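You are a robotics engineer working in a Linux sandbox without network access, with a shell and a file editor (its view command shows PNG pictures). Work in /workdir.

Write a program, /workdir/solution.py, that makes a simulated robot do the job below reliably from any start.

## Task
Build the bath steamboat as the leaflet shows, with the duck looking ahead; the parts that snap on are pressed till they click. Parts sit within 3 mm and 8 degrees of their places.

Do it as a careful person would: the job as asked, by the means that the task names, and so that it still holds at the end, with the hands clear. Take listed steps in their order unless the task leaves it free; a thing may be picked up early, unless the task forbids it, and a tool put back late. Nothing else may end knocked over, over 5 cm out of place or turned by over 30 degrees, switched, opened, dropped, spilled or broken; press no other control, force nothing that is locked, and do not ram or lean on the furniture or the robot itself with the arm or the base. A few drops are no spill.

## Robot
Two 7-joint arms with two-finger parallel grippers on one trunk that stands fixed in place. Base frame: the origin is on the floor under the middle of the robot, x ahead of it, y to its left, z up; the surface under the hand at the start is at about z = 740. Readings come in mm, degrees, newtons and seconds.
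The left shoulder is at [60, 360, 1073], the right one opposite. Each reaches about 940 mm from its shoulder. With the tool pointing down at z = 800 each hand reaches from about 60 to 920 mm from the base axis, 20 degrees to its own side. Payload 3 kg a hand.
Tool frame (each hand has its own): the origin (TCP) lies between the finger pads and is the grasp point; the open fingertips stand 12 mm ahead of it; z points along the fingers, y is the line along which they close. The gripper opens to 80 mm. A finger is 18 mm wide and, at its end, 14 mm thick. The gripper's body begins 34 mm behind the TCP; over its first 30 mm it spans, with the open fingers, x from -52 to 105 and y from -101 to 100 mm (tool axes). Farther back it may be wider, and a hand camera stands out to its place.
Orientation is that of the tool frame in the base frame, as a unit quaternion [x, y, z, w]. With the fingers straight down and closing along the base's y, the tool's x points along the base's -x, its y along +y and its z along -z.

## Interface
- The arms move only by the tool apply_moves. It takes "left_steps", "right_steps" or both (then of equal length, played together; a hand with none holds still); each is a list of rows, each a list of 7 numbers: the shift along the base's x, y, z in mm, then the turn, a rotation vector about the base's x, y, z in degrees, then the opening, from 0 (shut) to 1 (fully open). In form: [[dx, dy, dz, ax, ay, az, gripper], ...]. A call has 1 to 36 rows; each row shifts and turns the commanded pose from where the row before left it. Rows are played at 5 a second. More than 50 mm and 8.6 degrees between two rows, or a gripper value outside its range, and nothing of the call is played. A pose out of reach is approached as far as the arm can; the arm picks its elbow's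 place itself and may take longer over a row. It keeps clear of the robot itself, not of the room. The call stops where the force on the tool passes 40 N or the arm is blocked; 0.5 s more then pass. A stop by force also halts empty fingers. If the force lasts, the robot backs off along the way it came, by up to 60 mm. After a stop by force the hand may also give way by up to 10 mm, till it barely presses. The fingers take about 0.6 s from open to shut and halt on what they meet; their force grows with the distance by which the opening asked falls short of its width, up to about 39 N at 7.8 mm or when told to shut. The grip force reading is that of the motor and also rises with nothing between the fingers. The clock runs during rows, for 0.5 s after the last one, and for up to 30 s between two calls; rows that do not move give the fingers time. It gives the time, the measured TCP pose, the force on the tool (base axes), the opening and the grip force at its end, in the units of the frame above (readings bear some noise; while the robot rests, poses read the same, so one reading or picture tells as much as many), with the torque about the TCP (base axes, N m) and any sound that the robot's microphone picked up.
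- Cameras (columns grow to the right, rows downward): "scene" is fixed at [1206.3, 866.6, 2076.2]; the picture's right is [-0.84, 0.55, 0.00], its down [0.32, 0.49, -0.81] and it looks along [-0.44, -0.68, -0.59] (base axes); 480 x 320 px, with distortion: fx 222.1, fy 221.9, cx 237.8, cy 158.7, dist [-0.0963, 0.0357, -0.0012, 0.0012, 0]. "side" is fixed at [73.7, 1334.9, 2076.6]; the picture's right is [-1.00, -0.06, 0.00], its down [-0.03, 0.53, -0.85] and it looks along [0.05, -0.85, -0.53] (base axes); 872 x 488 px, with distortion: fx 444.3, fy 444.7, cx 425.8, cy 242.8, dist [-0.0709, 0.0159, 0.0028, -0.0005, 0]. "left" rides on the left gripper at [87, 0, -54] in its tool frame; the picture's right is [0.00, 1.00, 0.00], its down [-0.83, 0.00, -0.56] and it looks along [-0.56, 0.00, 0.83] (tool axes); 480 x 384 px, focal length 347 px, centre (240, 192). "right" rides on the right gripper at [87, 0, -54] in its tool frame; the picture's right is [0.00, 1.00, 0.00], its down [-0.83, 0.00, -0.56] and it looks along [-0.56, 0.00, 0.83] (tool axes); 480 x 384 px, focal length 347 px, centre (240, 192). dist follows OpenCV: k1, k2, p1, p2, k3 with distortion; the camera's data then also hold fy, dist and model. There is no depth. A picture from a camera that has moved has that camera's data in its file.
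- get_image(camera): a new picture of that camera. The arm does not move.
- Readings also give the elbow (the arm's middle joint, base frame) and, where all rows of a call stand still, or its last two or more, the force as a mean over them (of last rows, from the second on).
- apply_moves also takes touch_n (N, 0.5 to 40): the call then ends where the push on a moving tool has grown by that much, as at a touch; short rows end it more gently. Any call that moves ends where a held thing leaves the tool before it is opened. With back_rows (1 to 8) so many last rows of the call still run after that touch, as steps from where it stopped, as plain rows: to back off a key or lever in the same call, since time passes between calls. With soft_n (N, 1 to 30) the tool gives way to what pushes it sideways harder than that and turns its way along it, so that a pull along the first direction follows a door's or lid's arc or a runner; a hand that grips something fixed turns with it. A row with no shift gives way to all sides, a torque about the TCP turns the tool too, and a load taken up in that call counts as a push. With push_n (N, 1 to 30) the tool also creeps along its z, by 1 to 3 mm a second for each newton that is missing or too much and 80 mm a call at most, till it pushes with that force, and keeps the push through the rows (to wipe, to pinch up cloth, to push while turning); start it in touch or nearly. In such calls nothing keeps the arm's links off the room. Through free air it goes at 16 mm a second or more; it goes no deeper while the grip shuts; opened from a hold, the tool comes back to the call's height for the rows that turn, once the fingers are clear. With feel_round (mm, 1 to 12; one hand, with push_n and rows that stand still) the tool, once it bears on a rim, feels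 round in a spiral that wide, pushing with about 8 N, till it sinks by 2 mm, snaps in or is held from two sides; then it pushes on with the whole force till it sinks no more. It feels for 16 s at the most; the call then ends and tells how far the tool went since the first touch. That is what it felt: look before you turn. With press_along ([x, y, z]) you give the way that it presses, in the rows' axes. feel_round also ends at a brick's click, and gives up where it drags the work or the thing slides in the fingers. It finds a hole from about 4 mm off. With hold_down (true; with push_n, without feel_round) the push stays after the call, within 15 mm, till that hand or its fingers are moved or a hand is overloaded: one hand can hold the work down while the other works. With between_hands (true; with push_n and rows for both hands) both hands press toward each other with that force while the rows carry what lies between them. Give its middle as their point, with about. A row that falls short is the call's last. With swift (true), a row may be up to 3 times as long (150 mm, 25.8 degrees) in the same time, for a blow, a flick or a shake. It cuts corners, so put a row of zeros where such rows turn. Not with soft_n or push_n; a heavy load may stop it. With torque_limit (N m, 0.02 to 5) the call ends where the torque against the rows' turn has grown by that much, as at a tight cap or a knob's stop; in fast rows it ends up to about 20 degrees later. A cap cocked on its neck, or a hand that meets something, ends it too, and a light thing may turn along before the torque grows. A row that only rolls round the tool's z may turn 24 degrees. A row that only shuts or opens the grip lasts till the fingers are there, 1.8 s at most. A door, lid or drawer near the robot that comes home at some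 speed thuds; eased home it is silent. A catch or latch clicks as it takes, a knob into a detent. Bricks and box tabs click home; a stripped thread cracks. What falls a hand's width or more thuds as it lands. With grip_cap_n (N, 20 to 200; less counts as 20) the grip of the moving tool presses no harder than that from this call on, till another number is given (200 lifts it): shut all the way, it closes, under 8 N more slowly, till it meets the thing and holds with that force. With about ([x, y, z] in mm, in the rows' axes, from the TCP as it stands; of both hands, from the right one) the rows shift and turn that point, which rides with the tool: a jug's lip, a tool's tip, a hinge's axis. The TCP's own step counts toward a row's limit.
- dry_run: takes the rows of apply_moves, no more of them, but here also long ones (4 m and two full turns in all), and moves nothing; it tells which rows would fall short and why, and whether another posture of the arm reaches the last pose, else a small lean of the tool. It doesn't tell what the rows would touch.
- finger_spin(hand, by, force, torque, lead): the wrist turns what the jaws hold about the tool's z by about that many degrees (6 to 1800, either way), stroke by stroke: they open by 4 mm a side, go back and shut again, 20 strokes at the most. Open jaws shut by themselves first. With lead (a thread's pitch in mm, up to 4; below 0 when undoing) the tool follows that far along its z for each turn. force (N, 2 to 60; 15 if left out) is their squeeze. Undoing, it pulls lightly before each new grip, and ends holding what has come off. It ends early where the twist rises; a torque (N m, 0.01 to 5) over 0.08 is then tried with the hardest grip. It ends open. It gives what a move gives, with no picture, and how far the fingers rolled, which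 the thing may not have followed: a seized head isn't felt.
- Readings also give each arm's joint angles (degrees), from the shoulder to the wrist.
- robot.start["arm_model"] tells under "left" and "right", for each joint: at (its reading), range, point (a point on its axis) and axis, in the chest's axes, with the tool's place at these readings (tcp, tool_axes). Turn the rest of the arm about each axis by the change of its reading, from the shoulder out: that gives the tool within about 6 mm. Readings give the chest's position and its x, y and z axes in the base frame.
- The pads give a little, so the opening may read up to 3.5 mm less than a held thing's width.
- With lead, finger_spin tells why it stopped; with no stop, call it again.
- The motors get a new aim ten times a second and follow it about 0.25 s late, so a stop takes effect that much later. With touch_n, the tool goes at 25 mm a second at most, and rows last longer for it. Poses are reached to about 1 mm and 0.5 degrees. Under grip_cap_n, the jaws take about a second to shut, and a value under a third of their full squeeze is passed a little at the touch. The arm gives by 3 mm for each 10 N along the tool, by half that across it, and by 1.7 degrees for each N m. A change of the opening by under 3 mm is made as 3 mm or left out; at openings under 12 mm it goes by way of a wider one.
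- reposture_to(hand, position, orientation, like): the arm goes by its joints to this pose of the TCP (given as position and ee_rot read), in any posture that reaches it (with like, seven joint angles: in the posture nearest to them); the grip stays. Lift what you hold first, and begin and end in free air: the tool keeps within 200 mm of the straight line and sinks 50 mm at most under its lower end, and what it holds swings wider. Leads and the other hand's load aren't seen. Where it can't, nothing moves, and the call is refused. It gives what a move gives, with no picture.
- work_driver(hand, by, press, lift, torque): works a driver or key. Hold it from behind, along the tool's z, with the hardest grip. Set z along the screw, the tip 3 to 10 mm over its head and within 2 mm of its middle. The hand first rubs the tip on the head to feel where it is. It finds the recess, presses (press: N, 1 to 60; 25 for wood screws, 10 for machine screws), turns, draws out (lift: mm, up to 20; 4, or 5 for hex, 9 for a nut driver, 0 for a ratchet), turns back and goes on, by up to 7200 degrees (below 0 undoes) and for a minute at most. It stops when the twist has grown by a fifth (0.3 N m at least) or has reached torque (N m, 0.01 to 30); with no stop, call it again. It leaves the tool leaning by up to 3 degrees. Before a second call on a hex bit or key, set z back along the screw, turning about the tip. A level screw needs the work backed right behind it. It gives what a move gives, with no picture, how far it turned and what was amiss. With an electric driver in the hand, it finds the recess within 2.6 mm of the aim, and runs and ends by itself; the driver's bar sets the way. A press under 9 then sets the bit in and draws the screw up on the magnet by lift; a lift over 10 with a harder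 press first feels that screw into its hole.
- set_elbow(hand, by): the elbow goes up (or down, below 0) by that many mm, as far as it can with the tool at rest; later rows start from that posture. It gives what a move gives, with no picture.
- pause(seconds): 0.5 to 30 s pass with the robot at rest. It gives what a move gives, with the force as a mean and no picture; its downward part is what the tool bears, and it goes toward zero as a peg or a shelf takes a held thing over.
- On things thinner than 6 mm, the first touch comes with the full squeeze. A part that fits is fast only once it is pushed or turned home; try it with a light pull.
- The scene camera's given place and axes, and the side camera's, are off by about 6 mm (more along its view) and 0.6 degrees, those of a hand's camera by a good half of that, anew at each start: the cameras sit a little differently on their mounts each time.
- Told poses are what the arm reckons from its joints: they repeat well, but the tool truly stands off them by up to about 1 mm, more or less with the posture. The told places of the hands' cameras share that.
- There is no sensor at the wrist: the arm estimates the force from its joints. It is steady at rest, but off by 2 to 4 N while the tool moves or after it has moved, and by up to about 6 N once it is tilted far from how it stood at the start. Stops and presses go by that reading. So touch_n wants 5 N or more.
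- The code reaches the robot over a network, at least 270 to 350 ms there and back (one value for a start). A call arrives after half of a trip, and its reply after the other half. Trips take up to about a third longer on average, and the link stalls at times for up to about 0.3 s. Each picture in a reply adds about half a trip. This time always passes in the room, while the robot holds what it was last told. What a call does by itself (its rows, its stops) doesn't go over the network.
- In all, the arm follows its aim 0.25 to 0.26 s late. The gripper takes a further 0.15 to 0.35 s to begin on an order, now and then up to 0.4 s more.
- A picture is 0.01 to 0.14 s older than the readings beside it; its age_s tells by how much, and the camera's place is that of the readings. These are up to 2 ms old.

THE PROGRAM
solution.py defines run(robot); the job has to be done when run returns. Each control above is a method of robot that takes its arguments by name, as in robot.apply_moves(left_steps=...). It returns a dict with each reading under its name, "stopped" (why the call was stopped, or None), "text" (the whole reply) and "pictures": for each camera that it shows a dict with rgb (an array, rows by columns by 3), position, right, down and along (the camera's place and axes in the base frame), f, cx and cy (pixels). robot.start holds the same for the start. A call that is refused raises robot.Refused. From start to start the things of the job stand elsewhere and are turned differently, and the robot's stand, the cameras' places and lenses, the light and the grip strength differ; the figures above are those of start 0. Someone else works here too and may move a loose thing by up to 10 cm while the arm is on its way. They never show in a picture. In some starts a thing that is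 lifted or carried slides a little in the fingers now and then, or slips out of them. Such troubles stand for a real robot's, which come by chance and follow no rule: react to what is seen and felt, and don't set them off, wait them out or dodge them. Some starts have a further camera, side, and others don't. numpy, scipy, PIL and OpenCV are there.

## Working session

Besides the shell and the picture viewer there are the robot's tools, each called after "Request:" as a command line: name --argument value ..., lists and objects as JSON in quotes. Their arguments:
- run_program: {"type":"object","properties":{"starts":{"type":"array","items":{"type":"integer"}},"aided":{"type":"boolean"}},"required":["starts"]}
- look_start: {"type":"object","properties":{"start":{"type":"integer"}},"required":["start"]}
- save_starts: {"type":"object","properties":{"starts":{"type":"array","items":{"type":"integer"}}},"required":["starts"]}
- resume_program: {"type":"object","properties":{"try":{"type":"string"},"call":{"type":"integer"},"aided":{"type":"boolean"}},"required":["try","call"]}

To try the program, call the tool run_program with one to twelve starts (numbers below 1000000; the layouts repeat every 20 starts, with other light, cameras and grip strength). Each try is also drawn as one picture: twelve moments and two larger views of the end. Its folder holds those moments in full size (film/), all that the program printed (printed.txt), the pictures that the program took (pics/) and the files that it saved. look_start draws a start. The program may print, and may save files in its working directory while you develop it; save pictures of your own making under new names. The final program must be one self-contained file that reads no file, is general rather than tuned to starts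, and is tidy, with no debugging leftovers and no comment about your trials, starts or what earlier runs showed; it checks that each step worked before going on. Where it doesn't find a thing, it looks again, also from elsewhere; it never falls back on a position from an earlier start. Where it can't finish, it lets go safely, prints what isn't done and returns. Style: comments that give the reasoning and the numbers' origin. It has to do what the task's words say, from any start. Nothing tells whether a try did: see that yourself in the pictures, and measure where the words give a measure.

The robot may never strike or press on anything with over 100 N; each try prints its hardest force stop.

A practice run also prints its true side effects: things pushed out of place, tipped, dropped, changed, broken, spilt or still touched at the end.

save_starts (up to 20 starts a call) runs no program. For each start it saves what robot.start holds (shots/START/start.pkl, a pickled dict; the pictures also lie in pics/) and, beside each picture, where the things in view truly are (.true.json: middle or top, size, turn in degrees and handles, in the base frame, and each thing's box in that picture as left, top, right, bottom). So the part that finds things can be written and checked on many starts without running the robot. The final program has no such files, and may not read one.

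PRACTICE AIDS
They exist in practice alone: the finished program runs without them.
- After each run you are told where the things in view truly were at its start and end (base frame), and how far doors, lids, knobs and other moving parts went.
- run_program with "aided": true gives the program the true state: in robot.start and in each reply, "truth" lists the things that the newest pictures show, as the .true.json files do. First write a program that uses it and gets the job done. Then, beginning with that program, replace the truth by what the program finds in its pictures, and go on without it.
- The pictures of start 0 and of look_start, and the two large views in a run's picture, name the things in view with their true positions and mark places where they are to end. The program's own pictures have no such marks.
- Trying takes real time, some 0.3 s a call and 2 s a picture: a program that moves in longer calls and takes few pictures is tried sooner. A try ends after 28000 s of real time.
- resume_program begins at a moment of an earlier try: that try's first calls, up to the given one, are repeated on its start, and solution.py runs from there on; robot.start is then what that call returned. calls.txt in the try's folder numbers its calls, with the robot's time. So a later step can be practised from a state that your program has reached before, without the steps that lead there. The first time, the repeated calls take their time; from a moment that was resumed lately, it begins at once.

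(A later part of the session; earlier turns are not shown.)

```bash
cd /workdir && cat src/f_scene.py src/g_job.py
```

```text
# ======================================================================================
# Keeping track of where everything is
# ======================================================================================

CLEAR = 28.0                  # air under the hand and its load while it travels
CLOSE = (6, 4, 2.5, 1.5, 1)   # the reaches of a fit to a thing whose place is known to a few mm
# The big and plain parts are looked for first, so that they can't be taken for the small ones.
SEARCH_ORDER = [DECK, CABIN, WHEEL, MOTOR, DUCK, HOUSE, ROOF, RING, *STACKS, WINDER, BALLAST, MAST]
# Rounds of looks over one arm's half of the table: the camera's x, its ys, its height and its lean outward.
SURVEYS = [(690, (490, 290, 90), 400, 7), (780, (580, 400, 220, 40), 340, 0), (560, (500, 300, 100), 330, 25)]
CAMERA_LEAN = 34              # the camera looks this far off the tool's z
# How a hand may be turned to look at something, best first: yaw from the arm's bearing, and pitch.
FROM_ABOVE = [(0, -25), (90, -30), (-90, -30), (0, -10), (150, -45), (0, 10), (0, 25)]
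FROM_ASIDE = [(90, 0), (-70, 0), (45, 10), (-40, 20), (0, 30)]


def aimed(target, yaw, pitch, distance):
    """The tool's pose from which its camera has the target in mid-picture."""
    R = turn(Z, yaw) @ turn(Y, -pitch) @ DOWN
    return shift(*(target - apply(R @ CAMERA, distance * Z))) @ R


class Scene:
    """The arms, the table and the places of the parts, with the looks that keep these up to date."""

    def __init__(self, robot):
        self.arms = [Arm(robot, side) for side in ('left', 'right')]
        self.table = None
        self.places = {}            # of all parts but those that are held or lost
        self.sights = {}            # for each loose part, views that show it as it lies now
        self.built = []

    def things(self, *without):
        return [(part, T) for part, T in self.places.items() if part not in without]

    def screens(self, *without):
        """All that may hide a part, but for the fingers of the hand that looks."""
        held = [(arm.part, arm.tool @ inv(arm.grip.pose)) for arm in self.arms if arm.part not in (None, *without)]
        return self.table.trays + self.things(*without) + held

    def room(self, *without):
        return Room(self.table, self.things(*without))

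    def other(self, arm):
        return self.arms[self.arms[0] is arm]

    def floor(self, points):
        """The height of what a loose part would lie on at these points: table, tray or boat."""
        if self.boat_heights is None:
            self.boat_heights = np.zeros(FINE.size)
            raise_heights(self.boat_heights, Boat(*self.built), self.places[HULL])
        return np.maximum(self.table.floor(points), self.boat_heights[FINE.index(points)])

    def set_boat(self, T):
        self.places.update({part: T @ part.seat for part in (HULL, *self.built)})
        self.boat_heights = None

    def set_loose(self, part, T, views):
        corners = apply(T, part.corners)
        self.places[part] = shift(z=max(0, (self.table.floor(corners) - corners[:, 2]).max())) @ T
        self.sights[part] = [view for view in views if off_centre(view, apply(T, part.middle)) < 0.85][:4]

    # ---- Getting about ----

    def park(self, arm):
        """Beside the robot, where the other arm never comes."""
        goal = shift(420, 540 * np.sign(arm.chain.shoulder[1]), TABLE + 280) @ DOWN
        if gap(arm.tool, goal)[0] > 20:
            self.travel(arm, goal)

    def fly(self, arm, goal):
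        if not self.other(arm).part:
            self.park(self.other(arm))
        self.travel(arm, goal)

    def travel(self, arm, goal):
        """Takes the hand to a pose in free air: straight up, across above everything, and straight down."""
        joints = arm.chain.solve(goal[None])[0][0]
        way = arm.way_to(goal, joints)
        if self.table:
            load = apply(inv(arm.grip.pose), arm.part.skin(10)) if arm.part else np.zeros((0, 3))
            needed = way[:, 2, 3] + CLEAR - self.room().clearance(way, load)
            # No dips on the way, and some lead, since the arm cuts corners.
            needed = cv2.dilate(needed[:, None], np.ones((5, 1)))[:, 0]
            arch = np.minimum(np.maximum.accumulate(needed), np.maximum.accumulate(needed[::-1])[::-1])
            way[:, 2, 3] = np.maximum(way[:, 2, 3], arch)
        step = 25 if arm.part else 40
        rows = [*line(arm.tool, way[0], step), way[0], *paced(way, step), way[-1], *line(way[-1], goal, step)]
        arm.must(arm.play(rows, rest=1))
        if max(gap(arm.tool, goal)) > 5:             # the arm's own choice of elbow has led it into a limit
            arm.go(shift(z=60) @ arm.tool)
            arm.reposture(shift(z=60) @ way[-1], joints)
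        arm.settle(goal, within=2)

    def look_at(self, arms, target, distance, aims):
        """A view of the target by the first of the aims (yaw from the arm's bearing, pitch) that is easy to reach."""
        room, choices = self.room(), []
        for arm in arms:
            bearing = heading(target - arm.chain.shoulder)
            inward = np.sign(arm.chain.shoulder[1])
            tools = np.array([aimed(target, bearing + inward * yaw, pitch, distance) for yaw, pitch in aims])
            tools[:, 2, 3] += np.maximum(CLEAR - room.clearance(tools), 0)
            costs = room.arm_costs(arm, tools) + 0.5 * np.arange(len(aims))
            choices.append((costs.min(), arm, tools[costs.argmin()]))
        cost, arm, tool = min(choices, key=lambda choice: choice[0])
        if np.isinf(cost):
            return []
        arm.opening = arm.opening if arm.part else WIDEST
        self.fly(arm, tool)
        return [arm.look()]

    # ---- Looking for things ----

    def survey(self, x, ys, height, lean):
        views = []
        for arm, side in zip(self.arms, BOTH):
            arm.opening = arm.opening if arm.part else WIDEST
            for y in ys:
                R = turn(Y, -lean) @ turn(Z, 90 * side) @ turn(Y, CAMERA_LEAN) @ DOWN
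                self.fly(arm, shift(x, y * side, TABLE + height) @ R @ shift(*-CAMERA[:3, 3]))
                views.append(arm.look())
            if arm.wood is None:
                arm.wood = wood_colour(views[-len(ys):])
        return views

    def open_eyes(self):
        """Finds the hull, sets both cameras true on it, and finds all the rest."""
        views = []
        for survey in SURVEYS:
            views += self.survey(*survey)
            hull = search(HULL, views, [], lambda points: np.full(len(points), TABLE), lambda point: True)
            if hull is not None:
                break
        else:
            raise Trouble('the hull is not to be seen')
        self.table = Table(views, hull)
        self.set_boat(hull)
        for arm in self.arms[::-1]:
            # Views from three sides tell an error of the camera's mount from an error of the hull's place.
            own = [view for yaw in (-80, 0, 90) for view in self.look_at(
                [arm], apply(hull, HULL.middle), 260, [(yaw, 0), (yaw, 15), (yaw, -15), (yaw / 2, 15), (yaw / 2, 30)])]
            own += [view for view in views if view.arm is arm and off_centre(view, hull[:3, 3]) < 1]
            hull = fit(HULL, hull, own, near(hull, [20, 20, 3, 0.5, 0.5, 10]), (8, 8, 5, 3, 2, 1.5, 1.5), arm=arm)[0]
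            arm.level = shift(z=TABLE - hull[2, 3])
            hull = arm.level @ hull
        self.table = Table(views, hull)
        self.set_boat(hull)
        for part in SEARCH_ORDER:
            self.seek(part, views, fallen=False)
        self.find_lost()

    def seek(self, part, views, fallen=True):
        if part is HULL:
            T = search(Boat(*self.built), views, self.screens(HULL, *self.built), self.table.floor, self.table.holds)
            if T is not None:
                self.set_boat(T)
        else:
            T = search(part, views, self.screens(part), self.floor, self.table.holds, fallen)
            if T is not None:
                self.set_loose(part, T, views)
        return T is not None

    def outlooks(self, spot):
        """Ever wider sets of new views: first round the spot where a thing was last, then of the whole table."""
        if spot is not None:
            arms = [arm for arm in self.arms if not arm.part]
            for aims in (FROM_ABOVE, FROM_ASIDE):
                yield self.look_at(arms, spot * (X + Y) + TABLE * Z, 300, aims)
        for survey in SURVEYS:
            yield self.survey(*survey)

    def find(self, part, spot=None, views=()):
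        """Looks for a part that is not where it was thought to be."""
        for views in itertools.chain([views], self.outlooks(spot)):
            if views and self.seek(part, views):
                return
        raise Trouble(f'the {part.name} is not to be seen')

    def find_lost(self):
        for part in SEARCH_ORDER:
            if part not in self.places and all(arm.part is not part for arm in self.arms):
                self.find(part)

    # ---- Following things whose place is about known ----

    def follow(self, part, view):
        """Brings a loose part's place up to date with a new view. Gives whether it is still there."""
        views, others = [view, *self.sights[part]], self.screens(part)
        T, edges = fit(part, self.places[part], views, resting(self.places[part], part, self.floor), CLOSE, others)
        matched = Evidence(view, part, others, view.scale(T[:3, 3])).weigh(T)[1]
        log('follow', part, T, self.places[part], edges, matched, view=view, others=others)
        if edges[0] > 0.4 and matched > 0.5:
            self.set_loose(part, T, views)
            return True
        return False

    def inspect(self, part):
        """A close look at a loose part from above."""
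        middle = apply(self.places[part], part.middle)
        views = self.look_at([arm for arm in self.arms if not arm.part], middle, 190, FROM_ABOVE)
        if views and not self.follow(part, views[0]):
            self.find(part, middle, views)

    def follow_boat(self, view, *without):
        """The same for the boat."""
        boat, others, T = Boat(*self.built), self.screens(HULL, *self.built, *without), self.places[HULL]
        upright = shift(*T[:2, 3], TABLE) @ turn(Z, heading(T[:3, 0]))
        for reaches in (CLOSE[1:], (14, 10, 8, *CLOSE)):
            T, edges = fit(boat, upright, [view], near(upright, [10, 10, 0.7, 0.3, 0.3, 6]), reaches, others)
            log('boat', boat, T, upright, edges, 0, view=view, others=others)
            if edges[0] > 0.45:
                self.set_boat(T)
                return True
        return False

    def in_hand(self, arm, view, doubt, frame, start=np.eye(4), reaches=CLOSE[1:]):
        """Fits the held part from a start near where it is thought to be. Gives a score and the grip's pose."""
        others = [(fingers(round(float(self.other(arm).read('grip_width')))), self.other(arm).tool)]
        T0 = view.tool @ start @ inv(arm.grip.pose)
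        T, edges = fit(arm.part, T0, [view], near(T0, doubt, frame), reaches, others)
        log('held', arm.part, T, view.tool @ inv(arm.grip.pose), edges, 0, view=view, others=others)
        return edges[0], inv(T) @ view.tool

    def follow_held(self, arm, view):
        """Sees if the part has slid in the fingers.

        One view from so near tells depth and pitch badly, so the pose that was measured when the
        part was taken is kept unless another one suits the picture far better."""
        stays, _ = self.in_hand(arm, view, [0.3] * 6, view.tool, reaches=(1.5, 1))
        if stays < 0.55:
            down = unit(-view.tool[2, :3] * (X + Z))
            score, grip = max((self.in_hand(arm, view, [1.5, 0.5, 1.5, 1, 3, 1], view.tool, shift(*slid * down) @ turn(Y, angle))
                               for slid in (0, 4, 8) for angle in (0, -10, 10)), key=lambda found: found[0])
            if score > stays + 0.15:
                log('SLID', difference(inv(grip), inv(arm.grip.pose)))
                arm.grip.pose = grip


# ======================================================================================
# The job
# ======================================================================================

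TOUCH = 8.0                   # N that count as a touch; the reading is off by up to 4 N in motion
GIVE = 0.7                    # mm by which the aim has to run ahead of the tool for each N of push


class Job(Scene):

    def approach(self, arm, goal):
        """The last stretch to a grip, in a straight line and ready to stop at a touch."""
        before = goal @ shift(z=-14)
        arm.must(arm.go(before, step=12, touch_n=TOUCH + 4))
        arm.settle(before)
        arm.go(goal, step=3, touch_n=TOUCH, rest=1)
        log('approach', difference(arm.tool, goal), arm.reading['stopped'])
        if gap(arm.tool, goal)[0] > 2.5:
            raise Trouble('the fingers meet something on their way to the part')

    def close(self, arm, part, grip, T):
        """Shuts the fingers on a part that is at T."""
        arm.set_opening(0)
        width = arm.read('grip_width')
        log('close', width, grip.width)
        if not grip.width - 4.5 < width < grip.width + 3:
            raise Trouble(f'the fingers have closed to {width:.0f} mm, not on the {part.name}')
        # Closing brings the part to the middle and squares it, but does not move it along the pads.
        off = (inv(T @ grip.start) @ arm.tool)[:3, 3] * (X + Z)
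        arm.part, arm.grip = part, np.rec.array([tuple(grip)], dtype=GRIP)[0]
        arm.grip.pose = grip.pose @ shift(*off)
        self.places.pop(part, None)

    def let_go(self, arm, opening, back=BACK):
        arm.set_opening(opening)
        arm.part = None
        arm.must(arm.play([*line(arm.tool, arm.tool @ shift(z=-12), 4), *line(arm.tool @ shift(z=-12), arm.tool @ shift(z=-back), 15)], rest=1))

    def make_room(self, part):
        """Pushes a part a little way out of a tight place. Gives whether there was a way to."""
        self.inspect(part)
        stroke = best_stroke(self.room(part), self.arms, part, self.places[part])
        log('stroke', part, stroke and (stroke[0].side, stroke[2], stroke[3], angle_between(stroke[1][:3, 2], -Z).round()))
        if stroke is None:
            return False
        arm, start, way, on_top = stroke
        arm.opening = 0
        self.fly(arm, shift(z=30) @ start)
        arm.must(arm.go(shift(z=8) @ start, step=8, touch_n=TOUCH))
        arm.settle(shift(z=8) @ start)
        arm.go(shift(z=-4 * on_top) @ start, step=1.5, touch_n=5, rest=1)
        log('stroke down', difference(arm.tool, start), arm.read('wrist_force'))
        # On top of the part, the aim goes 3 mm down as well, which makes a press of about 4 N.
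        first = shift(z=-3 * on_top) @ arm.tool
        arm.play([first, *line(first, shift(*way) @ first, 3)], touch_n=2 * TOUCH)
        log('stroke end', difference(arm.tool, start), arm.read('wrist_force'))
        arm.go(shift(z=40) @ shift(*-2 * unit(way)) @ arm.tool, step=8)
        arm.opening = WIDEST
        self.find(part, self.places.pop(part)[:3, 3] + way / 2)
        return True

    def pick(self, part, goals, failed):
        """Takes a part from where it lies. Gives the arm that holds it."""
        def cost_now(leg):
            coming = np.rec.array([tuple(leg.grip)], dtype=GRIP)
            coming.pose, coming.width = coming.start, coming.span
            return self.room(part).costs([leg.arm], self.places[part][None], coming).min()

        for _ in range(5):
            leg = Planner(self.room(part), self.arms, part, self.places[part], *goals()).first_leg(failed)
            log('plan', part, leg, self.places[part])
            if leg.arm is None:
                raise Trouble(f'no way is seen to take the {part.name}')
            arm, planned = leg.arm, cost_now(leg)
            self.park(self.other(arm))
            arm.opening = min(leg.grip.span + 30, WIDEST)
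            hover = self.places[part] @ leg.grip.start @ shift(z=-BACK)
            self.fly(arm, hover)
            view = arm.look()
            if not (self.follow_boat(view) if part is HULL else self.follow(part, view)):
                self.find(part, self.places[part][:3, 3], [view])
                continue
            goal = self.places[part] @ leg.grip.start
            if cost_now(leg) < planned + 1.5 and max(gap(goal @ shift(z=-BACK), hover)) < 15:
                break
        else:
            raise Trouble(f'the {part.name} does not stay where it is seen')
        failed.append(leg)
        arm.set_opening(self.room(part).finger_costs(goal[None], np.array([leg.grip.span]))[1][0])
        arm.go(goal @ shift(z=-BACK))
        self.approach(arm, goal)
        self.close(arm, part, leg.grip, self.places[part])
        # The part still lies as it did, so one view tells where it has been pushed to.
        pushed = 0.7 + gap(leg.grip.start, leg.grip.pose)[1] / 10
        arm.grip.pose = self.in_hand(arm, arm.look(), [pushed, pushed, 0.2, 0.4, 0.4, 2 * pushed], np.eye(4))[1]
        top = shift(z=40) @ arm.tool
        arm.must(arm.play([*line(arm.tool, shift(z=15) @ arm.tool, 4), *line(shift(z=15) @ arm.tool, top, 12)], rest=1))
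        self.follow_held(arm, arm.look())
        failed.pop()
        return arm

    def hand_over(self, giver, planner, grip):
        part, taker = giver.part, self.other(giver)
        meeting, cost = planner.meeting(giver, giver.grip.pose, grip.pose)
        self.fly(giver, meeting @ giver.grip.pose)
        first = giver.look()
        self.follow_held(giver, first)
        T = giver.tool @ inv(giver.grip.pose)
        taker.opening = min(grip.width + 2 * HAND_GAP + 20, WIDEST)
        self.fly(taker, T @ grip.pose @ shift(z=-BACK - 100))
        for back in (BACK, 28):
            taker.must(taker.go(T @ grip.pose @ shift(z=-back), step=20, rest=1))
            view = taker.look()
            T0 = T
            T, edges = fit(part, T, [view, first], near(T, [3, 3, 3, 4, 4, 4]), CLOSE, first.screens)
            log('hand', part, T, T0, edges, 0, view=view, others=first.screens)
            if back == BACK:
                taker.set_opening(grip.width + 2 * HAND_GAP)
        self.approach(taker, T @ grip.pose)
        self.close(taker, part, grip, T)
        self.let_go(giver, giver.grip.width + 2 * HAND_GAP, BACK + 100)
        self.park(giver)
        taker.grip.pose = self.in_hand(taker, taker.look(), [0.5, 0.5, 0.5, 2, 1, 2], taker.tool)[1]
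        return taker

    def put_down(self, arm, T):
        part = arm.part
        self.fly(arm, shift(z=45) @ T @ arm.grip.pose)
        self.follow_held(arm, arm.look())
        goal = T @ arm.grip.pose
        arm.must(arm.go(shift(z=10) @ goal, step=10, touch_n=TOUCH + 4))
        arm.settle(shift(z=10) @ goal)
        arm.go(shift(z=-1.5) @ goal, step=2, touch_n=6, rest=1)
        T = arm.tool @ inv(arm.grip.pose)
        log('put', part, difference(arm.tool, goal), arm.reading['stopped'])
        opening = self.room().finger_costs(arm.tool[None], np.array([arm.grip.width]))[1][0]
        self.set_boat(T) if part is HULL else self.set_loose(part, T, [])
        self.let_go(arm, opening)
        view = arm.look()
        if not (self.follow_boat(view) if part is HULL else self.follow(part, view)):
            self.find(part, T[:3, 3], [view])

    def seat_seen(self, part, view):
        """Where a part belongs, going by the boat and more closely by the part that it goes onto."""
        if not self.follow_boat(view):
            raise Trouble('the boat is not where it was')
        host = STEPS[part].host
        T = self.places[host]
        if host is not HULL:
            T, edges = fit(host, T, [view], near(T, [0.7, 0.7, 0.2, 0.2, 0.2, 1.5]), CLOSE[2:], self.screens(host))
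            log('host', host, T, self.places[host], edges, 0, view=view, others=self.screens(host))
        return T @ inv(host.seat) @ part.seat

    def put_on(self, arm, seat):
        """Brings the held part to its seat and, if it is one that snaps, presses it home."""
        part, step = arm.part, STEPS[arm.part]
        self.fly(arm, shift(z=step.depth + 35) @ seat @ arm.grip.pose)
        for height in (12, 3):
            view = arm.look()
            self.follow_held(arm, view)
            seat = part.twin_near(self.seat_seen(part, view), seat)
            goal = seat @ arm.grip.pose
            arm.must(arm.go(shift(z=step.depth + height) @ goal, step=8, touch_n=TOUCH + 4))
            arm.settle(shift(z=step.depth + height) @ goal, within=0.5)
        for x, y in [(0, 0), (1.5, 0), (-1.5, 0), (0, 1.5), (0, -1.5), (3, 0), (-3, 0)]:
            tried = shift(*(x * unit(np.cross(goal[:3, 1], Z)) + y * unit(goal[:3, 1] * (X + Y)))) @ goal
            arm.settle(shift(z=step.depth + 2.5) @ tried, within=0.5)
            del arm.heard[:]
            arm.go(shift(z=-1 if step.snaps else 0) @ tried, step=2, touch_n=TOUCH if step.snaps else 6, rest=1)
            left = arm.tool[2, 3] - goal[2, 3]
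            log('peck', part, (x, y), difference(arm.tool, tried), arm.read('wrist_force'), arm.heard)
            if left < step.depth - 3:
                break
            arm.go(shift(z=step.depth + 2.5 - left) @ arm.tool)
        else:
            raise Trouble(f'the {part.name} does not go in')
        for force in (26, 34) * step.snaps:
            if 'snap' not in arm.heard:
                self.press(arm, arm.tool[2, 3] - goal[2, 3], force)
                log('press', part, force, difference(arm.tool, goal), arm.read('wrist_force'), arm.heard)
        opening = self.room().finger_costs(goal[None], np.array([arm.grip.width]))[1][0]
        self.let_go(arm, opening)
        self.places[part] = seat
        view = arm.look()
        seat = part.twin_near(self.seat_seen(part, view), seat)
        T, edges = fit(part, seat, [view], near(seat, [2, 2, 2, 3, 3, 8]), CLOSE, self.screens(part))
        log('seated', part, T, seat, edges, 0, view=view, others=self.screens(part))
        self.built.append(part)
        self.set_boat(self.places[HULL])

    def press(self, arm, left, force):
        start = arm.tool
        aim = shift(z=-left - force * GIVE - 4) @ start
        if not arm.go(aim, step=2, touch_n=force):
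            arm.play([nudge(arm.tool, difference(arm.tool, aim))])        # the aim goes back to where the tool is

    def bring(self, part, goals):
        """Takes a part to one of the goals, with as many changes of grip as that needs."""
        failed = []
        for _ in range(6):
            arm = self.pick(part, goals, failed)
            for _ in range(3):
                planner = Planner(self.room(), self.arms, part, arm.tool @ inv(arm.grip.pose), *goals())
                leg = planner.held_leg(arm, arm.grip)
                log('plan', part, leg, arm.tool @ inv(arm.grip.pose))
                if leg.kind != 'hand':
                    break
                arm = self.hand_over(arm, planner, leg.goal)
            if leg.kind == 'home':
                return self.put_down(arm, shift(z=1) @ leg.goal) if part is HULL else self.put_on(arm, leg.goal)
            if leg.kind != 'table':
                raise Trouble(f'the {part.name} is held awkwardly')
            self.put_down(arm, leg.goal)
        raise Trouble(f'no good grip on the {part.name} is found')

    def build(self):
        self.open_eyes()
        room = self.room(HULL)
        spots, costs, stay = berths(room, self.arms, self.places)
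        if Planner(room, self.arms, HULL, self.places[HULL], spots, costs).first_leg().cost < stay:
            self.bring(HULL, lambda: (spots, costs))
        for part in STEPS:
            self.bring(part, lambda: (self.places[HULL] @ part.seat @ part.twins,))
        for arm in self.arms:
            self.park(arm)


def run(robot):
    Job(robot).build()
```

```bash
cd /workdir && cat dev/debug.py dev/e8.py dev/sum.py dev/crops.py dev/ed.py dev/t_plan.py dev/per.py; ls runs
```

```text
# ---- development only ----
import pickle, time, traceback
np.set_printoptions(precision=1, suppress=True, linewidth=250)
_D = dict(n=0, truth=[], time=0, crops=[], t0=time.time(), pic=-1, rec=[])
_NAMES = {'hull':'boat hull','ballast':'ballast bar','motor':'clockwork motor','wheel':'paddle wheel','mast':'flag mast','ring':'life ring','winder':'wing winder','deck':'boat deck','cabin':'boat cabin','stack':'smokestack','wheelhouse':'wheelhouse','roof':'wheelhouse roof','duck':'duck captain','boat':'boat hull'}
class _Spy:
    def __init__(s, r): s.r = r; s.start = r.start; s.Refused = r.Refused
    def __getattr__(s, name):
        def call(**kw):
            reply = getattr(s.r, name)(**kw); _D['n'] += 1; _D['time'] = reply.get('time', _D['time'])
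            if name == 'get_image': _D['truth'] = reply.get('truth') or []
            if reply.get('heard'): _say('   heard', reply['heard'])
            st = reply.get('stopped')
            if st and 'as much as was asked' not in st: _say('   STOP', st[:150])
            return reply
        return call
def _say(*a):
    with open('log.txt', 'a') as f: print(f"{_D['n']:3d} {_D['time']:4.0f}s", *a, file=f)
def _crop(v, shape, T, others, out=200):
    e = Edges(v, shape, T, 3, [*v.screens, *others])
    c = v.project(apply(T, shape.corners)); lo, hi = np.maximum(c.min(0), 0), np.minimum(c.max(0), v.size); m = (lo + hi) / 2; r = max((hi - lo).max() / 2, 5) + 14
    k = out / (2 * r); A = np.array([[k, 0, -(m[0] - r) * k], [0, k, -(m[1] - r) * k]])
    im = (255 * (cv2.warpAffine(v.rgb, A, (out, out), flags=cv2.INTER_CUBIC) / 255.) ** .8).astype(np.uint8)
    if len(e.pixel):
        for p, q in zip(e.pixel, e.misses(T, .8)[1]): cv2.circle(im, tuple(np.int32((p - (m - r)) * k * 8)), 6, (0, 255, 0) if q > .3 else (255, 0, 255), -1, cv2.LINE_AA, 3)
    return cv2.imencode('.jpg', im, [1, 90])[1]
def _vs_truth(part, T):
    c = apply(T, (HULL if part.name == 'boat' else part).middle); ts = [t for t in _D['truth'] if t['name'] == _NAMES[part.name]]
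    if not ts: return ''
    t = min(ts, key=lambda t: np.linalg.norm(c - t['centre']))
    return f"| err {c - t['centre']} yaw {(heading(T[:3, 0]) - t['yaw'] + 90) % 180 - 90:.0f} tilt {angle_between(T[:3, 2], Z):.0f}/{t['tilt']}"
def log(kind, *a, view=None, others=()):
    if view is not None:
        part, T, T0, edges, matched = a
        d = difference(T, T0); d[:3] = apply(T, part.middle) - apply(T0, part.middle)
        if kind == 'held': d = np.r_[d[:3] @ view.tool[:3, :3], d[3:] @ view.tool[:3, :3]]
        _say(kind, part.name, view.arm.side[0], d, 'e', np.round(edges * 100).astype(int), f'm{matched * 100:.0f}', _vs_truth(part, T))
        _D['crops'].append((_D['n'], kind, part.name, _crop(view, part, T, others)))
        _D['rec'].append(dict(n=_D['n'], kind=kind, name=part.name, T=T, T0=T0, camera=view.camera, tool=view.tool, opening=view.opening, side=view.arm.side, wood=view.arm.wood, truth=_D['truth'], others=[(getattr(s, 'name', None), P) for s, P in others]))
    elif kind == 'plan':
        part, leg, T = a
        if leg.arm is None: return _say('plan', part.name, 'NONE', T[:3, 3], T[2, :3])
        t = T @ leg.grip.start
        _say('plan', part.name, leg.arm.side[0], leg.kind, f'c{leg.cost:.1f} w{leg.grip.width:.0f} tilt{angle_between(t[:3, 2], -Z):.0f} tw{gap(leg.grip.start, leg.grip.pose)[1]:.0f}', 'at', T[:3, 3].round(), f"real {time.time() - _D['t0']:.0f}s")
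    else:
        _say(kind, *[x.name if isinstance(x, Part) else (x or '')[:40] if x is None or isinstance(x, str) else x for x in a])
_run = run
def run(robot):
    try: _run(_Spy(robot))
    except Exception: _say(traceback.format_exc()); print(traceback.format_exc()[-500:])
    finally: pickle.dump((_D['crops'], _D['rec']), open('crops.pkl', 'wb')); _say('END real', time.time() - _D['t0'], 'cpu', time.process_time())
def run(robot):
    job=Job(robot); job.open_eyes()
    for k in range(3):
        job.inspect(MAST); T=job.places[MAST]
        room=job.room(MAST); G=grips_for(MAST,T[2,:3]); G.pose,G.width=G.start,G.span
        c=(room.costs(job.arms,T[None],G)[:,0]+G.cost).min(0); log('pickcost',round(c.min(),1),G.width[c.argmin()],apply(T,MAST.middle),heading(T[:3,2]))
        if c.min()<2.5 or not job.make_room(MAST): break
import sys,re,glob
# compact summary of logs: python dev/sum.py 013 [start]
for d in sorted(glob.glob(f'runs/{sys.argv[1]}_start{sys.argv[2] if len(sys.argv)>2 else "*"}'),key=lambda d:int(d.split('start')[1])):
    out=[]; last=None
    for l in open(d+'/log.txt'):
        w=l.split()
        if len(w)<3 or not w[0].isdigit():
            if 'Error' in l or 'Trouble:' in l: out.append(l.strip()[:110])
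            continue
        n,k=w[0],w[2]; t=re.sub(r'\s+',' ',' '.join(w[2:])).replace('[ ','[')
        if k=='plan':
            if w[3]!=last: out.append(f'\n  {w[3][:7]}@{n}'); last=w[3]; prev=None
            if w[4]=='NONE': out.append('NONE'); continue
            key=(w[4],w[5],w[7])
            if key!=prev and (w[5]!='home' or float(w[6][1:])>3): out.append(f'{w[4]}-{w[5]}{w[6][1:]}{w[7]}'+(w[9] if w[9] not in('tw0','tw1','tw2') else ''))
            prev=key
        elif k=='peck':
            if '(0, 0)' not in t: out.append('peck')
        elif k=='press':
            if w[4]!='26' or 'snap' not in t: out.append(t[:60])
        elif k=='approach':
            if 'stopped' in t: out.append(f'touch@{n}')
        elif k=='heard':
            if w[3]!='snap': out.append(f'{t}@{n}')
        elif k in('follow','held','boat','host','hand','close','put','seated','Traceback'): pass
        elif k=='END': out.append(f'END {w[1]} real {float(w[4]):.0f} cpu {float(w[6]):.0f}')
        else: out.append(f'<{n} {t[:90]}>')
    s=' '.join(out); s=re.sub(r'\n  \w+@\d+ (?=\n)','',s); s=re.sub(r'\n  \w+@\d+ (?=\n)','',s)
    print(d.split('_')[1]+':',s.replace('\n  ','| '))
import pickle,sys,cv2
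sys.path.insert(0,'dev'); from view import montage,save
C=pickle.load(open(sys.argv[1]+'/crops.pkl','rb'))[0]
cond=sys.argv[2] if len(sys.argv)>2 else 'True'
C=[c for c in C if eval(cond,dict(n=c[0],kind=c[1],name=c[2]))]
save('tmp/v.png',montage([cv2.imdecode(c[3],1) for c in C],int(sys.argv[3]) if len(sys.argv)>3 else 8,float(sys.argv[4]) if len(sys.argv)>4 else 1,[f'{c[0]} {c[1]} {c[2]}' for c in C])); print(len(C))
def sub(f,a,b,n=1):
    f='/workdir/src/'+f if '/' not in f else f
    s=open(f).read(); assert s.count(a)>=1,(f,a); assert n==0 or s.count(a)==1,('many',f,a); open(f,'w').write(s.replace(a,b))
def block(f,start,end,new):
    """replace from the line that has start up to (not including) end"""
    f='/workdir/src/'+f if '/' not in f else f
    s=open(f).read(); assert s.count(start)==1,(f,start,s.count(start)); i=s.index(start); j=s.index(end,i+len(start)) if end else len(s); open(f,'w').write(s[:i]+new+s[j:])
exec(open('dev/per.py').read())
for f in('src/d_arm.py','src/e_plan.py'): exec(open(f).read())
from multiprocessing import Pool
cv2.setNumThreads(1)
st=pickle.load(open('shots/0/start.pkl','rb')); rb=types.SimpleNamespace(start=st)
ARMS=[Arm(rb,'left'),Arm(rb,'right')]
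F=pickle.load(open('tmp/found.pkl','rb'))
def table_of(s):
    f=f'tmp/table{s}.pkl'
    if not os.path.exists(f):
        arms,V=load(s); SV=[v for v in V if v.tag=='survey']; t=Table(SV,F[s]['hull']); d=dict(t.__dict__); d['trays']=[T for _,T in t.trays]; pickle.dump(d,open(f,'wb'))
    t=Table.__new__(Table); t.__dict__=pickle.load(open(f,'rb')); t.trays=list(zip(TRAYS.values(),t.trays)); return t
sg=lambda t:np.sign(t[2,0]+1e-3)*angle_between(t[:3,2],-Z)
def show(part,T,leg):
    if not np.isfinite(leg.cost): return f'{part.name} NONE'
    return f"{part.name[:7]}:{leg.arm.side[0]} {leg.kind} c{leg.cost:.1f} w{leg.grip.width:.0f} {sg(T@leg.grip.start):.0f}"+(f" tw{gap(leg.grip.start,leg.grip.pose)[1]:.0f}" if gap(leg.grip.start,leg.grip.pose)[1]>1 else "")
def simulate(tb,places,only=None):
    out=[]; t0=time.time()
    room=Room(tb,[(p,T) for p,T in places.items() if p is not HULL])
    goals,vals,stay=berths(room,ARMS,places)
    leg=Planner(room,ARMS,HULL,places[HULL],goals,vals).first_leg()
    out.append(f'stay {stay:.1f} c{leg.cost:.1f}'+(f' {leg.goal[:2,3]} {heading(leg.goal[:3,0]):.0f}' if leg.arm else ''))
    if leg.cost<stay: places[HULL]=leg.goal
    for part in STEPS:
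        seat=places[HULL]@part.seat; room=Room(tb,[(p,T) for p,T in places.items() if p is not part])
        for k in range(4*(only is None or part in only)):
            pl=Planner(room,ARMS,part,places[part],seat@part.twins); leg=pl.first_leg(); o=show(part,places[part],leg)
            if leg.kind=='hand':
                W,c=pl.meeting(leg.arm,leg.grip.pose,leg.goal.pose); l2=pl.held_leg(ARMS[ARMS[0] is leg.arm],leg.goal)
                o+=f' m{c:.1f}@{W[2,3]-740:.0f} w{leg.goal.width:.0f} {l2.kind}{l2.cost:.1f}'
            out+=[o]*bool(leg.cost>3.9 or leg.kind!='home')
            if leg.kind!='table': break
            places[part]=shift(z=-1)@leg.goal
        places[part]=seat
    return out,time.time()-t0
def up(tb,p,T):
    c=apply(T,p.corners); return shift(z=max(0,(tb.floor(c)-c[:,2]).max()))@T
def one(s):
    tb=table_of(s); return s,*simulate(tb,{P[n]:up(tb,P[n],T) for n,T in F[s].items()})
if __name__=='__main__':
    with Pool(2) as pool:
        for s,out,t in pool.imap(one,eval(sys.argv[1])): print(s,f'({t:.0f}s)',' | '.join(out),flush=True)
import types
exec(open('dev/data.py').read())
for f in('src/a_geom.py','src/b_parts.py','src/c_see.py','src/c_seek.py','src/c_table.py'): exec(open(f).read())
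P=dict(hull=HULL,deck=DECK,cabin=CABIN,wheel=WHEEL,motor=MOTOR,duck=DUCK,house=HOUSE,roof=ROOF,ring=RING,stack=STACKS[0],stack2=STACKS[1],winder=WINDER,ballast=BALLAST,mast=MAST)
allT=pickle.load(open('tmp/truth.pkl','rb')); MO=pickle.load(open('tmp/mounts.pkl','rb'))
def load(s):
    arms={h:types.SimpleNamespace(mount=MO[s,h],side=h,level=np.eye(4)) for h in('left','right')}
    V=[]
    for x in shots(s):
        v=View(x,arms[x['cam']],80); v.tag=x['tag']; V.append(v)
    for a in arms.values(): a.wood=wood_colour([v for v in V if v.arm is a and v.tag=='survey'])
    return arms,V
def err(n,T,s):
    p=P[n]; c=apply(T,p.middle); best=None
    for k,t in allT[s]:
        if k==n.rstrip('2'):
            d=c-t['centre']
            if best is None or np.linalg.norm(d)<np.linalg.norm(best[0]): best=(d,t)
    d,t=best
    yaw=heading(T[:3,0]); tilt=angle_between(T[:3,2],Z)
    return d,yaw,t['yaw'],tilt,t['tilt']
def overlay(v,shape,T,screens=(),out=240,pad=10):
    e=Edges(v,shape,T,3,[*v.screens,*screens])
    c=v.project(apply(T,shape.corners)); lo,hi=np.maximum(c.min(0),0),np.minimum(c.max(0),v.size); m=(lo+hi)/2; r=max((hi-lo).max()/2,5)+pad
    k=out/(2*r); A=np.array([[k,0,-(m[0]-r)*k],[0,k,-(m[1]-r)*k]])
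    im=(255*(cv2.warpAffine(v.rgb,A,(out,out),flags=cv2.INTER_CUBIC)/255.)**.8).astype(np.uint8)
    _,w=e.misses(T,.8)
    for p,q in zip(e.pixel,w): cv2.circle(im,tuple(np.int32((p-(m-r))*k*8)),7,(0,255,0) if q>.3 else (255,0,255),-1,cv2.LINE_AA,3)
    return im
002_start1
003_start0
004_start0
005_start0
006_start0
007_start0
008_start4
009_start0
009_start1
009_start10
009_start2
009_start3
009_start5
009_start6
009_start7
009_start8
009_start9
010_start11
010_start12
010_start13
010_start14
010_start15
010_start16
010_start17
010_start18
010_start19
011_start0
012_start0
013_start0
013_start1
```

Request:
run_program --starts '[0,1,5,9,11,17]' --aided true

```text
start 0: the program ran to its end; ended at 131 s after 45 calls; force stops 0; side effects: none; picture: runs/014_start0/film.png
truly, at the start (base frame, mm): boat hull middle [740.0, -13.0, 760.0], turned 79.0 degrees; ballast bar middle [710.0, 370.0, 752.0], turned -90.0 degrees; clockwork motor middle [710.0, 285.0, 767.0], turned -90.0 degrees; paddle wheel middle [780.0, 374.0, 770.0], turned -90.0 degrees; flag mast middle [854.0, -368.0, 750.0], turned 14.0 degrees; life ring middle [740.0, -267.0, 749.0], turned 9.0 degrees; wing winder middle [598.0, 97.0, 746.0], turned -55.0 degrees; boat deck middle [637.0, 302.0, 759.0], turned -90.0 degrees; boat cabin middle [790.0, 227.0, 764.0], turned -76.0 degrees; smokestack middle [846.0, -130.0, 749.0], turned -148.0 degrees; smokestack middle [838.0, -204.0, 753.0], turned -6.0 degrees; wheelhouse middle [554.0, -249.0, 754.0], turned 16.0 degrees; wheelhouse roof middle [752.0, -348.0, 756.0], turned 127.0 degrees; duck captain middle [679.0, -297.0, 756.0], turned -46.0 degrees; boat tray middle [715.0, -285.0, 749.0], turned -90.0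 degrees; boat fittings tray middle [715.0, 305.0, 746.0], turned -90.0 degrees
truly, at the end (base frame, mm): boat hull middle [740.0, -13.0, 760.0], turned 79.0 degrees; ballast bar middle [710.0, 370.0, 752.0], turned -90.0 degrees; clockwork motor middle [710.0, 285.0, 767.0], turned -90.0 degrees; paddle wheel middle [780.0, 374.0, 770.0], turned -90.0 degrees; flag mast middle [895.0, -368.0, 745.0], turned 177.0 degrees; wing winder middle [598.0, 97.0, 746.0], turned -55.0 degrees; boat deck middle [637.0, 302.0, 759.0], turned -90.0 degrees; boat cabin middle [790.0, 227.0, 764.0], turned -76.0 degrees; smokestack middle [846.0, -130.0, 749.0], turned -148.0 degrees; wheelhouse middle [554.0, -249.0, 754.0], turned 16.0 degrees; duck captain middle [680.0, -297.0, 756.0], turned -46.0 degrees; boat tray middle [716.0, -285.0, 749.0], turned -90.0 degrees; yellow t-shirt middle [1083.0, -481.0, 772.0], its own corners (two of the hem, then the upper outer ends) [[1006.0, -486.0, 742.0], [1076.0, -478.0, 741.0], [1135.0, -575.0, 741.0], [1029.0, -411.0, 741.0]], the middle of its top edge [1174.0, -507.0, 742.0], 20% lying open; steamboat leaflet middle [995.0, -13.0, 873.0], turned -91.0 degrees

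start 1: the program ran to its end; ended at 131 s after 46 calls; force stops 0; side effects: none; picture: runs/014_start1/film.png
truly, at the start (base frame, mm): boat hull middle [689.0, -70.0, 760.0], turned -4.0 degrees; ballast bar middle [706.0, 377.0, 752.0], turned -92.0 degrees; clockwork motor middle [754.0, 265.0, 767.0], turned -35.0 degrees; paddle wheel middle [776.0, 380.0, 770.0], turned -92.0 degrees; flag mast middle [855.0, -391.0, 751.0], turned 12.0 degrees; life ring middle [606.0, -254.0, 749.0], turned -139.0 degrees; wing winder middle [606.0, 157.0, 746.0], turned 81.0 degrees; boat deck middle [626.0, 331.0, 759.0], turned -103.0 degrees; boat cabin middle [877.0, 312.0, 760.0], turned 94.0 degrees; smokestack middle [830.0, -210.0, 753.0], turned 103.0 degrees; smokestack middle [865.0, -288.0, 749.0], turned 90.0 degrees; wheelhouse middle [747.0, -254.0, 758.0], turned 65.0 degrees; wheelhouse roof middle [759.0, -365.0, 756.0], turned 169.0 degrees; duck captain middle [728.0, -440.0, 752.0], turned -173.0 degrees; boat tray middle [715.0, -285.0, 749.0], turned -90.0 degrees; boat fittings tray middle [709.0, 312.0, 746.0], turned -92.0 degrees
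truly, at the end (base frame, mm): boat hull middle [689.0, -70.0, 760.0], turned -4.0 degrees; ballast bar middle [706.0, 377.0, 752.0], turned -92.0 degrees; clockwork motor middle [754.0, 265.0, 767.0], turned -35.0 degrees; paddle wheel middle [776.0, 380.0, 770.0], turned -92.0 degrees; flag mast middle [856.0, -391.0, 751.0], turned 15.0 degrees; life ring middle [606.0, -254.0, 749.0], turned -139.0 degrees; wing winder middle [606.0, 157.0, 746.0], turned 81.0 degrees; boat deck middle [626.0, 331.0, 759.0], turned -103.0 degrees; boat cabin middle [877.0, 312.0, 760.0], turned 94.0 degrees; smokestack middle [830.0, -210.0, 753.0], turned 103.0 degrees; smokestack middle [865.0, -288.0, 749.0], turned 90.0 degrees; wheelhouse middle [747.0, -254.0, 758.0], turned 65.0 degrees; wheelhouse roof middle [759.0, -365.0, 756.0], turned 169.0 degrees; duck captain middle [728.0, -440.0, 752.0], turned -173.0 degrees; boat tray middle [715.0, -285.0, 749.0], turned -90.0 degrees; yellow t-shirt middle [1083.0, -481.0, 772.0], its own corners (two of the hem, then the upper outer ends) [[1006.0, -486.0, 742.0], [1076.0, -478.0, 741.0], [1135.0, -575.0, 741.0], [1029.0, -411.0, 741.0]], the middle of its top edge [1174.0, -507.0, 742.0], 20% lying open

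start 5: the program ran to its end; ended at 97 s after 33 calls; force stops 0; side effects: none; picture: runs/014_start5/film.png
truly, at the start (base frame, mm): boat hull middle [703.0, -91.0, 760.0], turned -72.0 degrees; ballast bar middle [704.0, 267.0, 752.0], turned -90.0 degrees; clockwork motor middle [703.0, 182.0, 767.0], turned -90.0 degrees; paddle wheel middle [774.0, 271.0, 770.0], turned -90.0 degrees; life ring middle [604.0, -362.0, 749.0], turned 131.0 degrees; wing winder middle [703.0, 117.0, 758.0], turned -90.0 degrees; boat deck middle [630.0, 200.0, 759.0], turned -90.0 degrees; boat cabin middle [894.0, 199.0, 760.0], turned -103.0 degrees; smokestack middle [859.0, -294.0, 749.0], turned -93.0 degrees; smokestack middle [866.0, -356.0, 749.0], turned -116.0 degrees; wheelhouse middle [710.0, -314.0, 758.0], turned -94.0 degrees; wheelhouse roof middle [662.0, -401.0, 756.0], turned -50.0 degrees; duck captain middle [711.0, -474.0, 756.0], turned 28.0 degrees; boat fittings tray middle [708.0, 202.0, 746.0], turned -90.0 degrees; boat tray middle [706.0, -384.0, 749.0], turned -94.0 degrees
truly, at the end (base frame, mm): boat hull middle [703.0, -91.0, 760.0], turned -72.0 degrees; ballast bar middle [704.0, 267.0, 752.0], turned -90.0 degrees; clockwork motor middle [703.0, 182.0, 767.0], turned -90.0 degrees; paddle wheel middle [774.0, 271.0, 770.0], turned -90.0 degrees; flag mast middle [923.0, -481.0, 745.0], turned -34.0 degrees; life ring middle [604.0, -362.0, 749.0], turned 131.0 degrees; wing winder middle [703.0, 117.0, 758.0], turned -90.0 degrees; boat deck middle [630.0, 200.0, 759.0], turned -90.0 degrees; boat cabin middle [894.0, 199.0, 760.0], turned -103.0 degrees; wheelhouse middle [710.0, -314.0, 758.0], turned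 -94.0 degrees; wheelhouse roof middle [662.0, -401.0, 756.0], turned -50.0 degrees; duck captain middle [711.0, -474.0, 756.0], turned 28.0 degrees; boat tray middle [706.0, -384.0, 749.0], turned -94.0 degrees; yellow t-shirt middle [1082.0, -581.0, 772.0], its own corners (two of the hem, then the upper outer ends) [[1006.0, -586.0, 742.0], [1076.0, -578.0, 741.0], [1135.0, -675.0, 741.0], [1029.0, -511.0, 741.0]], the middle of its top edge [1174.0, -607.0, 742.0], 20% lying open; steamboat leaflet middle [1003.0, -188.0, 873.0], turned -88.0 degrees

start 9: the program ran to its end; ended at 100 s after 33 calls; force stops 0; side effects: none; picture: runs/014_start9/film.png
truly, at the start (base frame, mm): boat hull middle [712.0, -83.0, 760.0], turned -158.0 degrees; ballast bar middle [709.0, 275.0, 752.0], turned -88.0 degrees; clockwork motor middle [711.0, 190.0, 767.0], turned -88.0 degrees; paddle wheel middle [778.0, 281.0, 770.0], turned -88.0 degrees; flag mast middle [815.0, -475.0, 749.0], turned -12.0 degrees; life ring middle [657.0, -328.0, 749.0], turned 13.0 degrees; wing winder middle [713.0, 125.0, 758.0], turned -88.0 degrees; boat deck middle [638.0, 204.0, 759.0], turned -88.0 degrees; boat cabin middle [784.0, 185.0, 764.0], turned 106.0 degrees; smokestack middle [823.0, -306.0, 753.0], turned -130.0 degrees; smokestack middle [873.0, -278.0, 749.0], turned 77.0 degrees; wheelhouse middle [740.0, -338.0, 758.0], turned -2.0 degrees; wheelhouse roof middle [685.0, -419.0, 756.0], turned 172.0 degrees; duck captain middle [752.0, -392.0, 756.0], turned 103.0 degrees; boat fittings tray middle [716.0, 210.0, 746.0], turned -88.0 degrees; boat tray middle [715.0, -385.0, 749.0], turned -90.0 degrees
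truly, at the end (base frame, mm): boat hull middle [712.0, -83.0, 760.0], turned -158.0 degrees; ballast bar middle [709.0, 275.0, 752.0], turned -88.0 degrees; clockwork motor middle [711.0, 190.0, 767.0], turned -88.0 degrees; paddle wheel middle [778.0, 281.0, 770.0], turned -88.0 degrees; flag mast middle [815.0, -475.0, 749.0], turned -12.0 degrees; life ring middle [657.0, -328.0, 749.0], turned 13.0 degrees; wing winder middle [713.0, 125.0, 758.0], turned -88.0 degrees; boat deck middle [638.0, 204.0, 759.0], turned -88.0 degrees; boat cabin middle [784.0, 185.0, 764.0], turned 106.0 degrees; smokestack middle [823.0, -306.0, 753.0], turned -130.0 degrees; smokestack middle [873.0, -278.0, 749.0], turned 77.0 degrees; wheelhouse middle [740.0, -338.0, 758.0], turned -2.0 degrees; wheelhouse roof middle [685.0, -419.0, 756.0], turned 172.0 degrees; duck captain middle [752.0, -392.0, 756.0], turned 103.0 degrees; boat tray middle [715.0, -385.0, 749.0], turned -90.0 degrees; yellow t-shirt middle [1083.0, -581.0, 772.0], its own corners (two of the hem, then the upper outer ends) [[1006.0, -586.0, 742.0], [1076.0, -578.0, 741.0], [1135.0, -675.0, 741.0], [1029.0, -511.0, 741.0]], the middle of its top edge [1174.0, -607.0, 742.0], 20% lying open

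start 11: the program ran to its end; ended at 0 s after 1 calls; force stops 0; side effects: none; picture: runs/014_start11/film.png
truly, at the start (base frame, mm): boat hull middle [714.0, -119.0, 760.0], turned -171.0 degrees; ballast bar middle [710.0, 320.0, 752.0], turned -90.0 degrees; clockwork motor middle [710.0, 235.0, 767.0], turned -90.0 degrees; paddle wheel middle [780.0, 324.0, 770.0], turned -90.0 degrees; flag mast middle [869.0, -371.0, 745.0], turned -144.0 degrees; life ring middle [635.0, -265.0, 749.0], turned -90.0 degrees; wing winder middle [710.0, 170.0, 758.0], turned -90.0 degrees; boat deck middle [637.0, 252.0, 759.0], turned -90.0 degrees; boat cabin middle [805.0, 244.0, 764.0], turned 143.0 degrees; smokestack middle [788.0, -228.0, 753.0], turned -93.0 degrees; smokestack middle [904.0, -280.0, 749.0], turned 112.0 degrees; wheelhouse middle [731.0, -268.0, 758.0], turned 67.0 degrees; wheelhouse roof middle [756.0, -500.0, 752.0], turned 137.0 degrees; duck captain middle [611.0, -447.0, 757.0], turned 38.0 degrees; boat fittings tray middle [715.0, 255.0, 746.0], turned -90.0 degrees; steamboat leaflet middle [1007.0, 70.0, 873.0], turned -92.0 degrees
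truly, at the end (base frame, mm): boat hull middle [714.0, -119.0, 760.0], turned -171.0 degrees; ballast bar middle [710.0, 320.0, 752.0], turned -90.0 degrees; clockwork motor middle [710.0, 235.0, 767.0], turned -90.0 degrees; paddle wheel middle [780.0, 324.0, 770.0], turned -90.0 degrees; flag mast middle [869.0, -371.0, 745.0], turned -144.0 degrees; life ring middle [635.0, -265.0, 749.0], turned -90.0 degrees; wing winder middle [710.0, 170.0, 758.0], turned -90.0 degrees; boat deck middle [637.0, 252.0, 759.0], turned -90.0 degrees; boat cabin middle [805.0, 244.0, 764.0], turned 143.0 degrees; smokestack middle [788.0, -228.0, 753.0], turned -93.0 degrees; smokestack middle [904.0, -280.0, 749.0], turned 112.0 degrees; wheelhouse middle [731.0, -268.0, 758.0], turned 67.0 degrees; wheelhouse roof middle [756.0, -500.0, 752.0], turned 137.0 degrees; duck captain middle [611.0, -447.0, 757.0], turned 38.0 degrees; boat fittings tray middle [715.0, 255.0, 746.0], turned -90.0 degrees; steamboat leaflet middle [1007.0, 70.0, 873.0], turned -92.0 degrees
36]}, **options))
                         ~~~~~~~~~~~~~~~~~~~~~~^^^^^^^^^^^^^^^^^^^^^^^^^^^^^^^^^^^^^^^^^^^^^^^^^^^^^^^^^^^^^
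  File "solution.py", line 1928, in call
    reply = getattr(s.r, name)(**kw); _D['n'] += 1; _D['time'] = reply.get('time', _D['time'])
           ~~~~~~~~~~~~^^
Refused: 1.0025 is not a number from 0 to 1

start 17: the program ran to its end; ended at 0 s after 1 calls; force stops 0; side effects: none; picture: runs/014_start17/film.png
truly, at the start (base frame, mm): boat hull middle [734.0, -40.0, 760.0], turned -8.0 degrees; ballast bar middle [710.0, 320.0, 752.0], turned -90.0 degrees; clockwork motor middle [728.0, 238.0, 767.0], turned -125.0 degrees; paddle wheel middle [780.0, 324.0, 770.0], turned -90.0 degrees; flag mast middle [861.0, -406.0, 751.0], turned -10.0 degrees; life ring middle [655.0, -302.0, 749.0], turned -162.0 degrees; wing winder middle [740.0, 181.0, 750.0], turned -103.0 degrees; boat deck middle [637.0, 252.0, 759.0], turned -90.0 degrees; boat cabin middle [805.0, 184.0, 764.0], turned -114.0 degrees; smokestack middle [825.0, -241.0, 753.0], turned 24.0 degrees; smokestack middle [854.0, -174.0, 749.0], turned 83.0 degrees; wheelhouse middle [720.0, -298.0, 758.0], turned 39.0 degrees; wheelhouse roof middle [762.0, -416.0, 756.0], turned 167.0 degrees; duck captain middle [603.0, -448.0, 757.0], turned -111.0 degrees; boat tray middle [715.0, -335.0, 749.0], turned -90.0 degrees; boat fittings tray middle [715.0, 255.0, 746.0], turned -90.0 degrees
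truly, at the end (base frame, mm): boat hull middle [734.0, -40.0, 760.0], turned -8.0 degrees; ballast bar middle [710.0, 320.0, 752.0], turned -90.0 degrees; clockwork motor middle [728.0, 238.0, 767.0], turned -125.0 degrees; paddle wheel middle [780.0, 324.0, 770.0], turned -90.0 degrees; flag mast middle [861.0, -406.0, 751.0], turned -10.0 degrees; life ring middle [655.0, -302.0, 749.0], turned -162.0 degrees; wing winder middle [740.0, 181.0, 750.0], turned -103.0 degrees; boat deck middle [637.0, 252.0, 759.0], turned -90.0 degrees; boat cabin middle [805.0, 184.0, 764.0], turned -114.0 degrees; smokestack middle [825.0, -241.0, 753.0], turned 24.0 degrees; smokestack middle [854.0, -174.0, 749.0], turned 83.0 degrees; wheelhouse middle [720.0, -298.0, 758.0], turned 39.0 degrees; wheelhouse roof middle [762.0, -416.0, 756.0], turned 167.0 degrees; duck captain middle [603.0, -448.0, 757.0], turned -111.0 degrees; boat tray middle [715.0, -335.0, 749.0], turned -90.0 degrees; boat fittings tray middle [715.0, 255.0, 746.0], turned -90.0 degrees
6]}, **options))
                         ~~~~~~~~~~~~~~~~~~~~~~^^^^^^^^^^^^^^^^^^^^^^^^^^^^^^^^^^^^^^^^^^^^^^^^^^^^^^^^^^^^^
  File "solution.py", line 1928, in call
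    reply = getattr(s.r, name)(**kw); _D['n'] += 1; _D['time'] = reply.get('time', _D['time'])
           ~~~~~~~~~~~~^^
Refused: 1.00125 is not a number from 0 to 1
```

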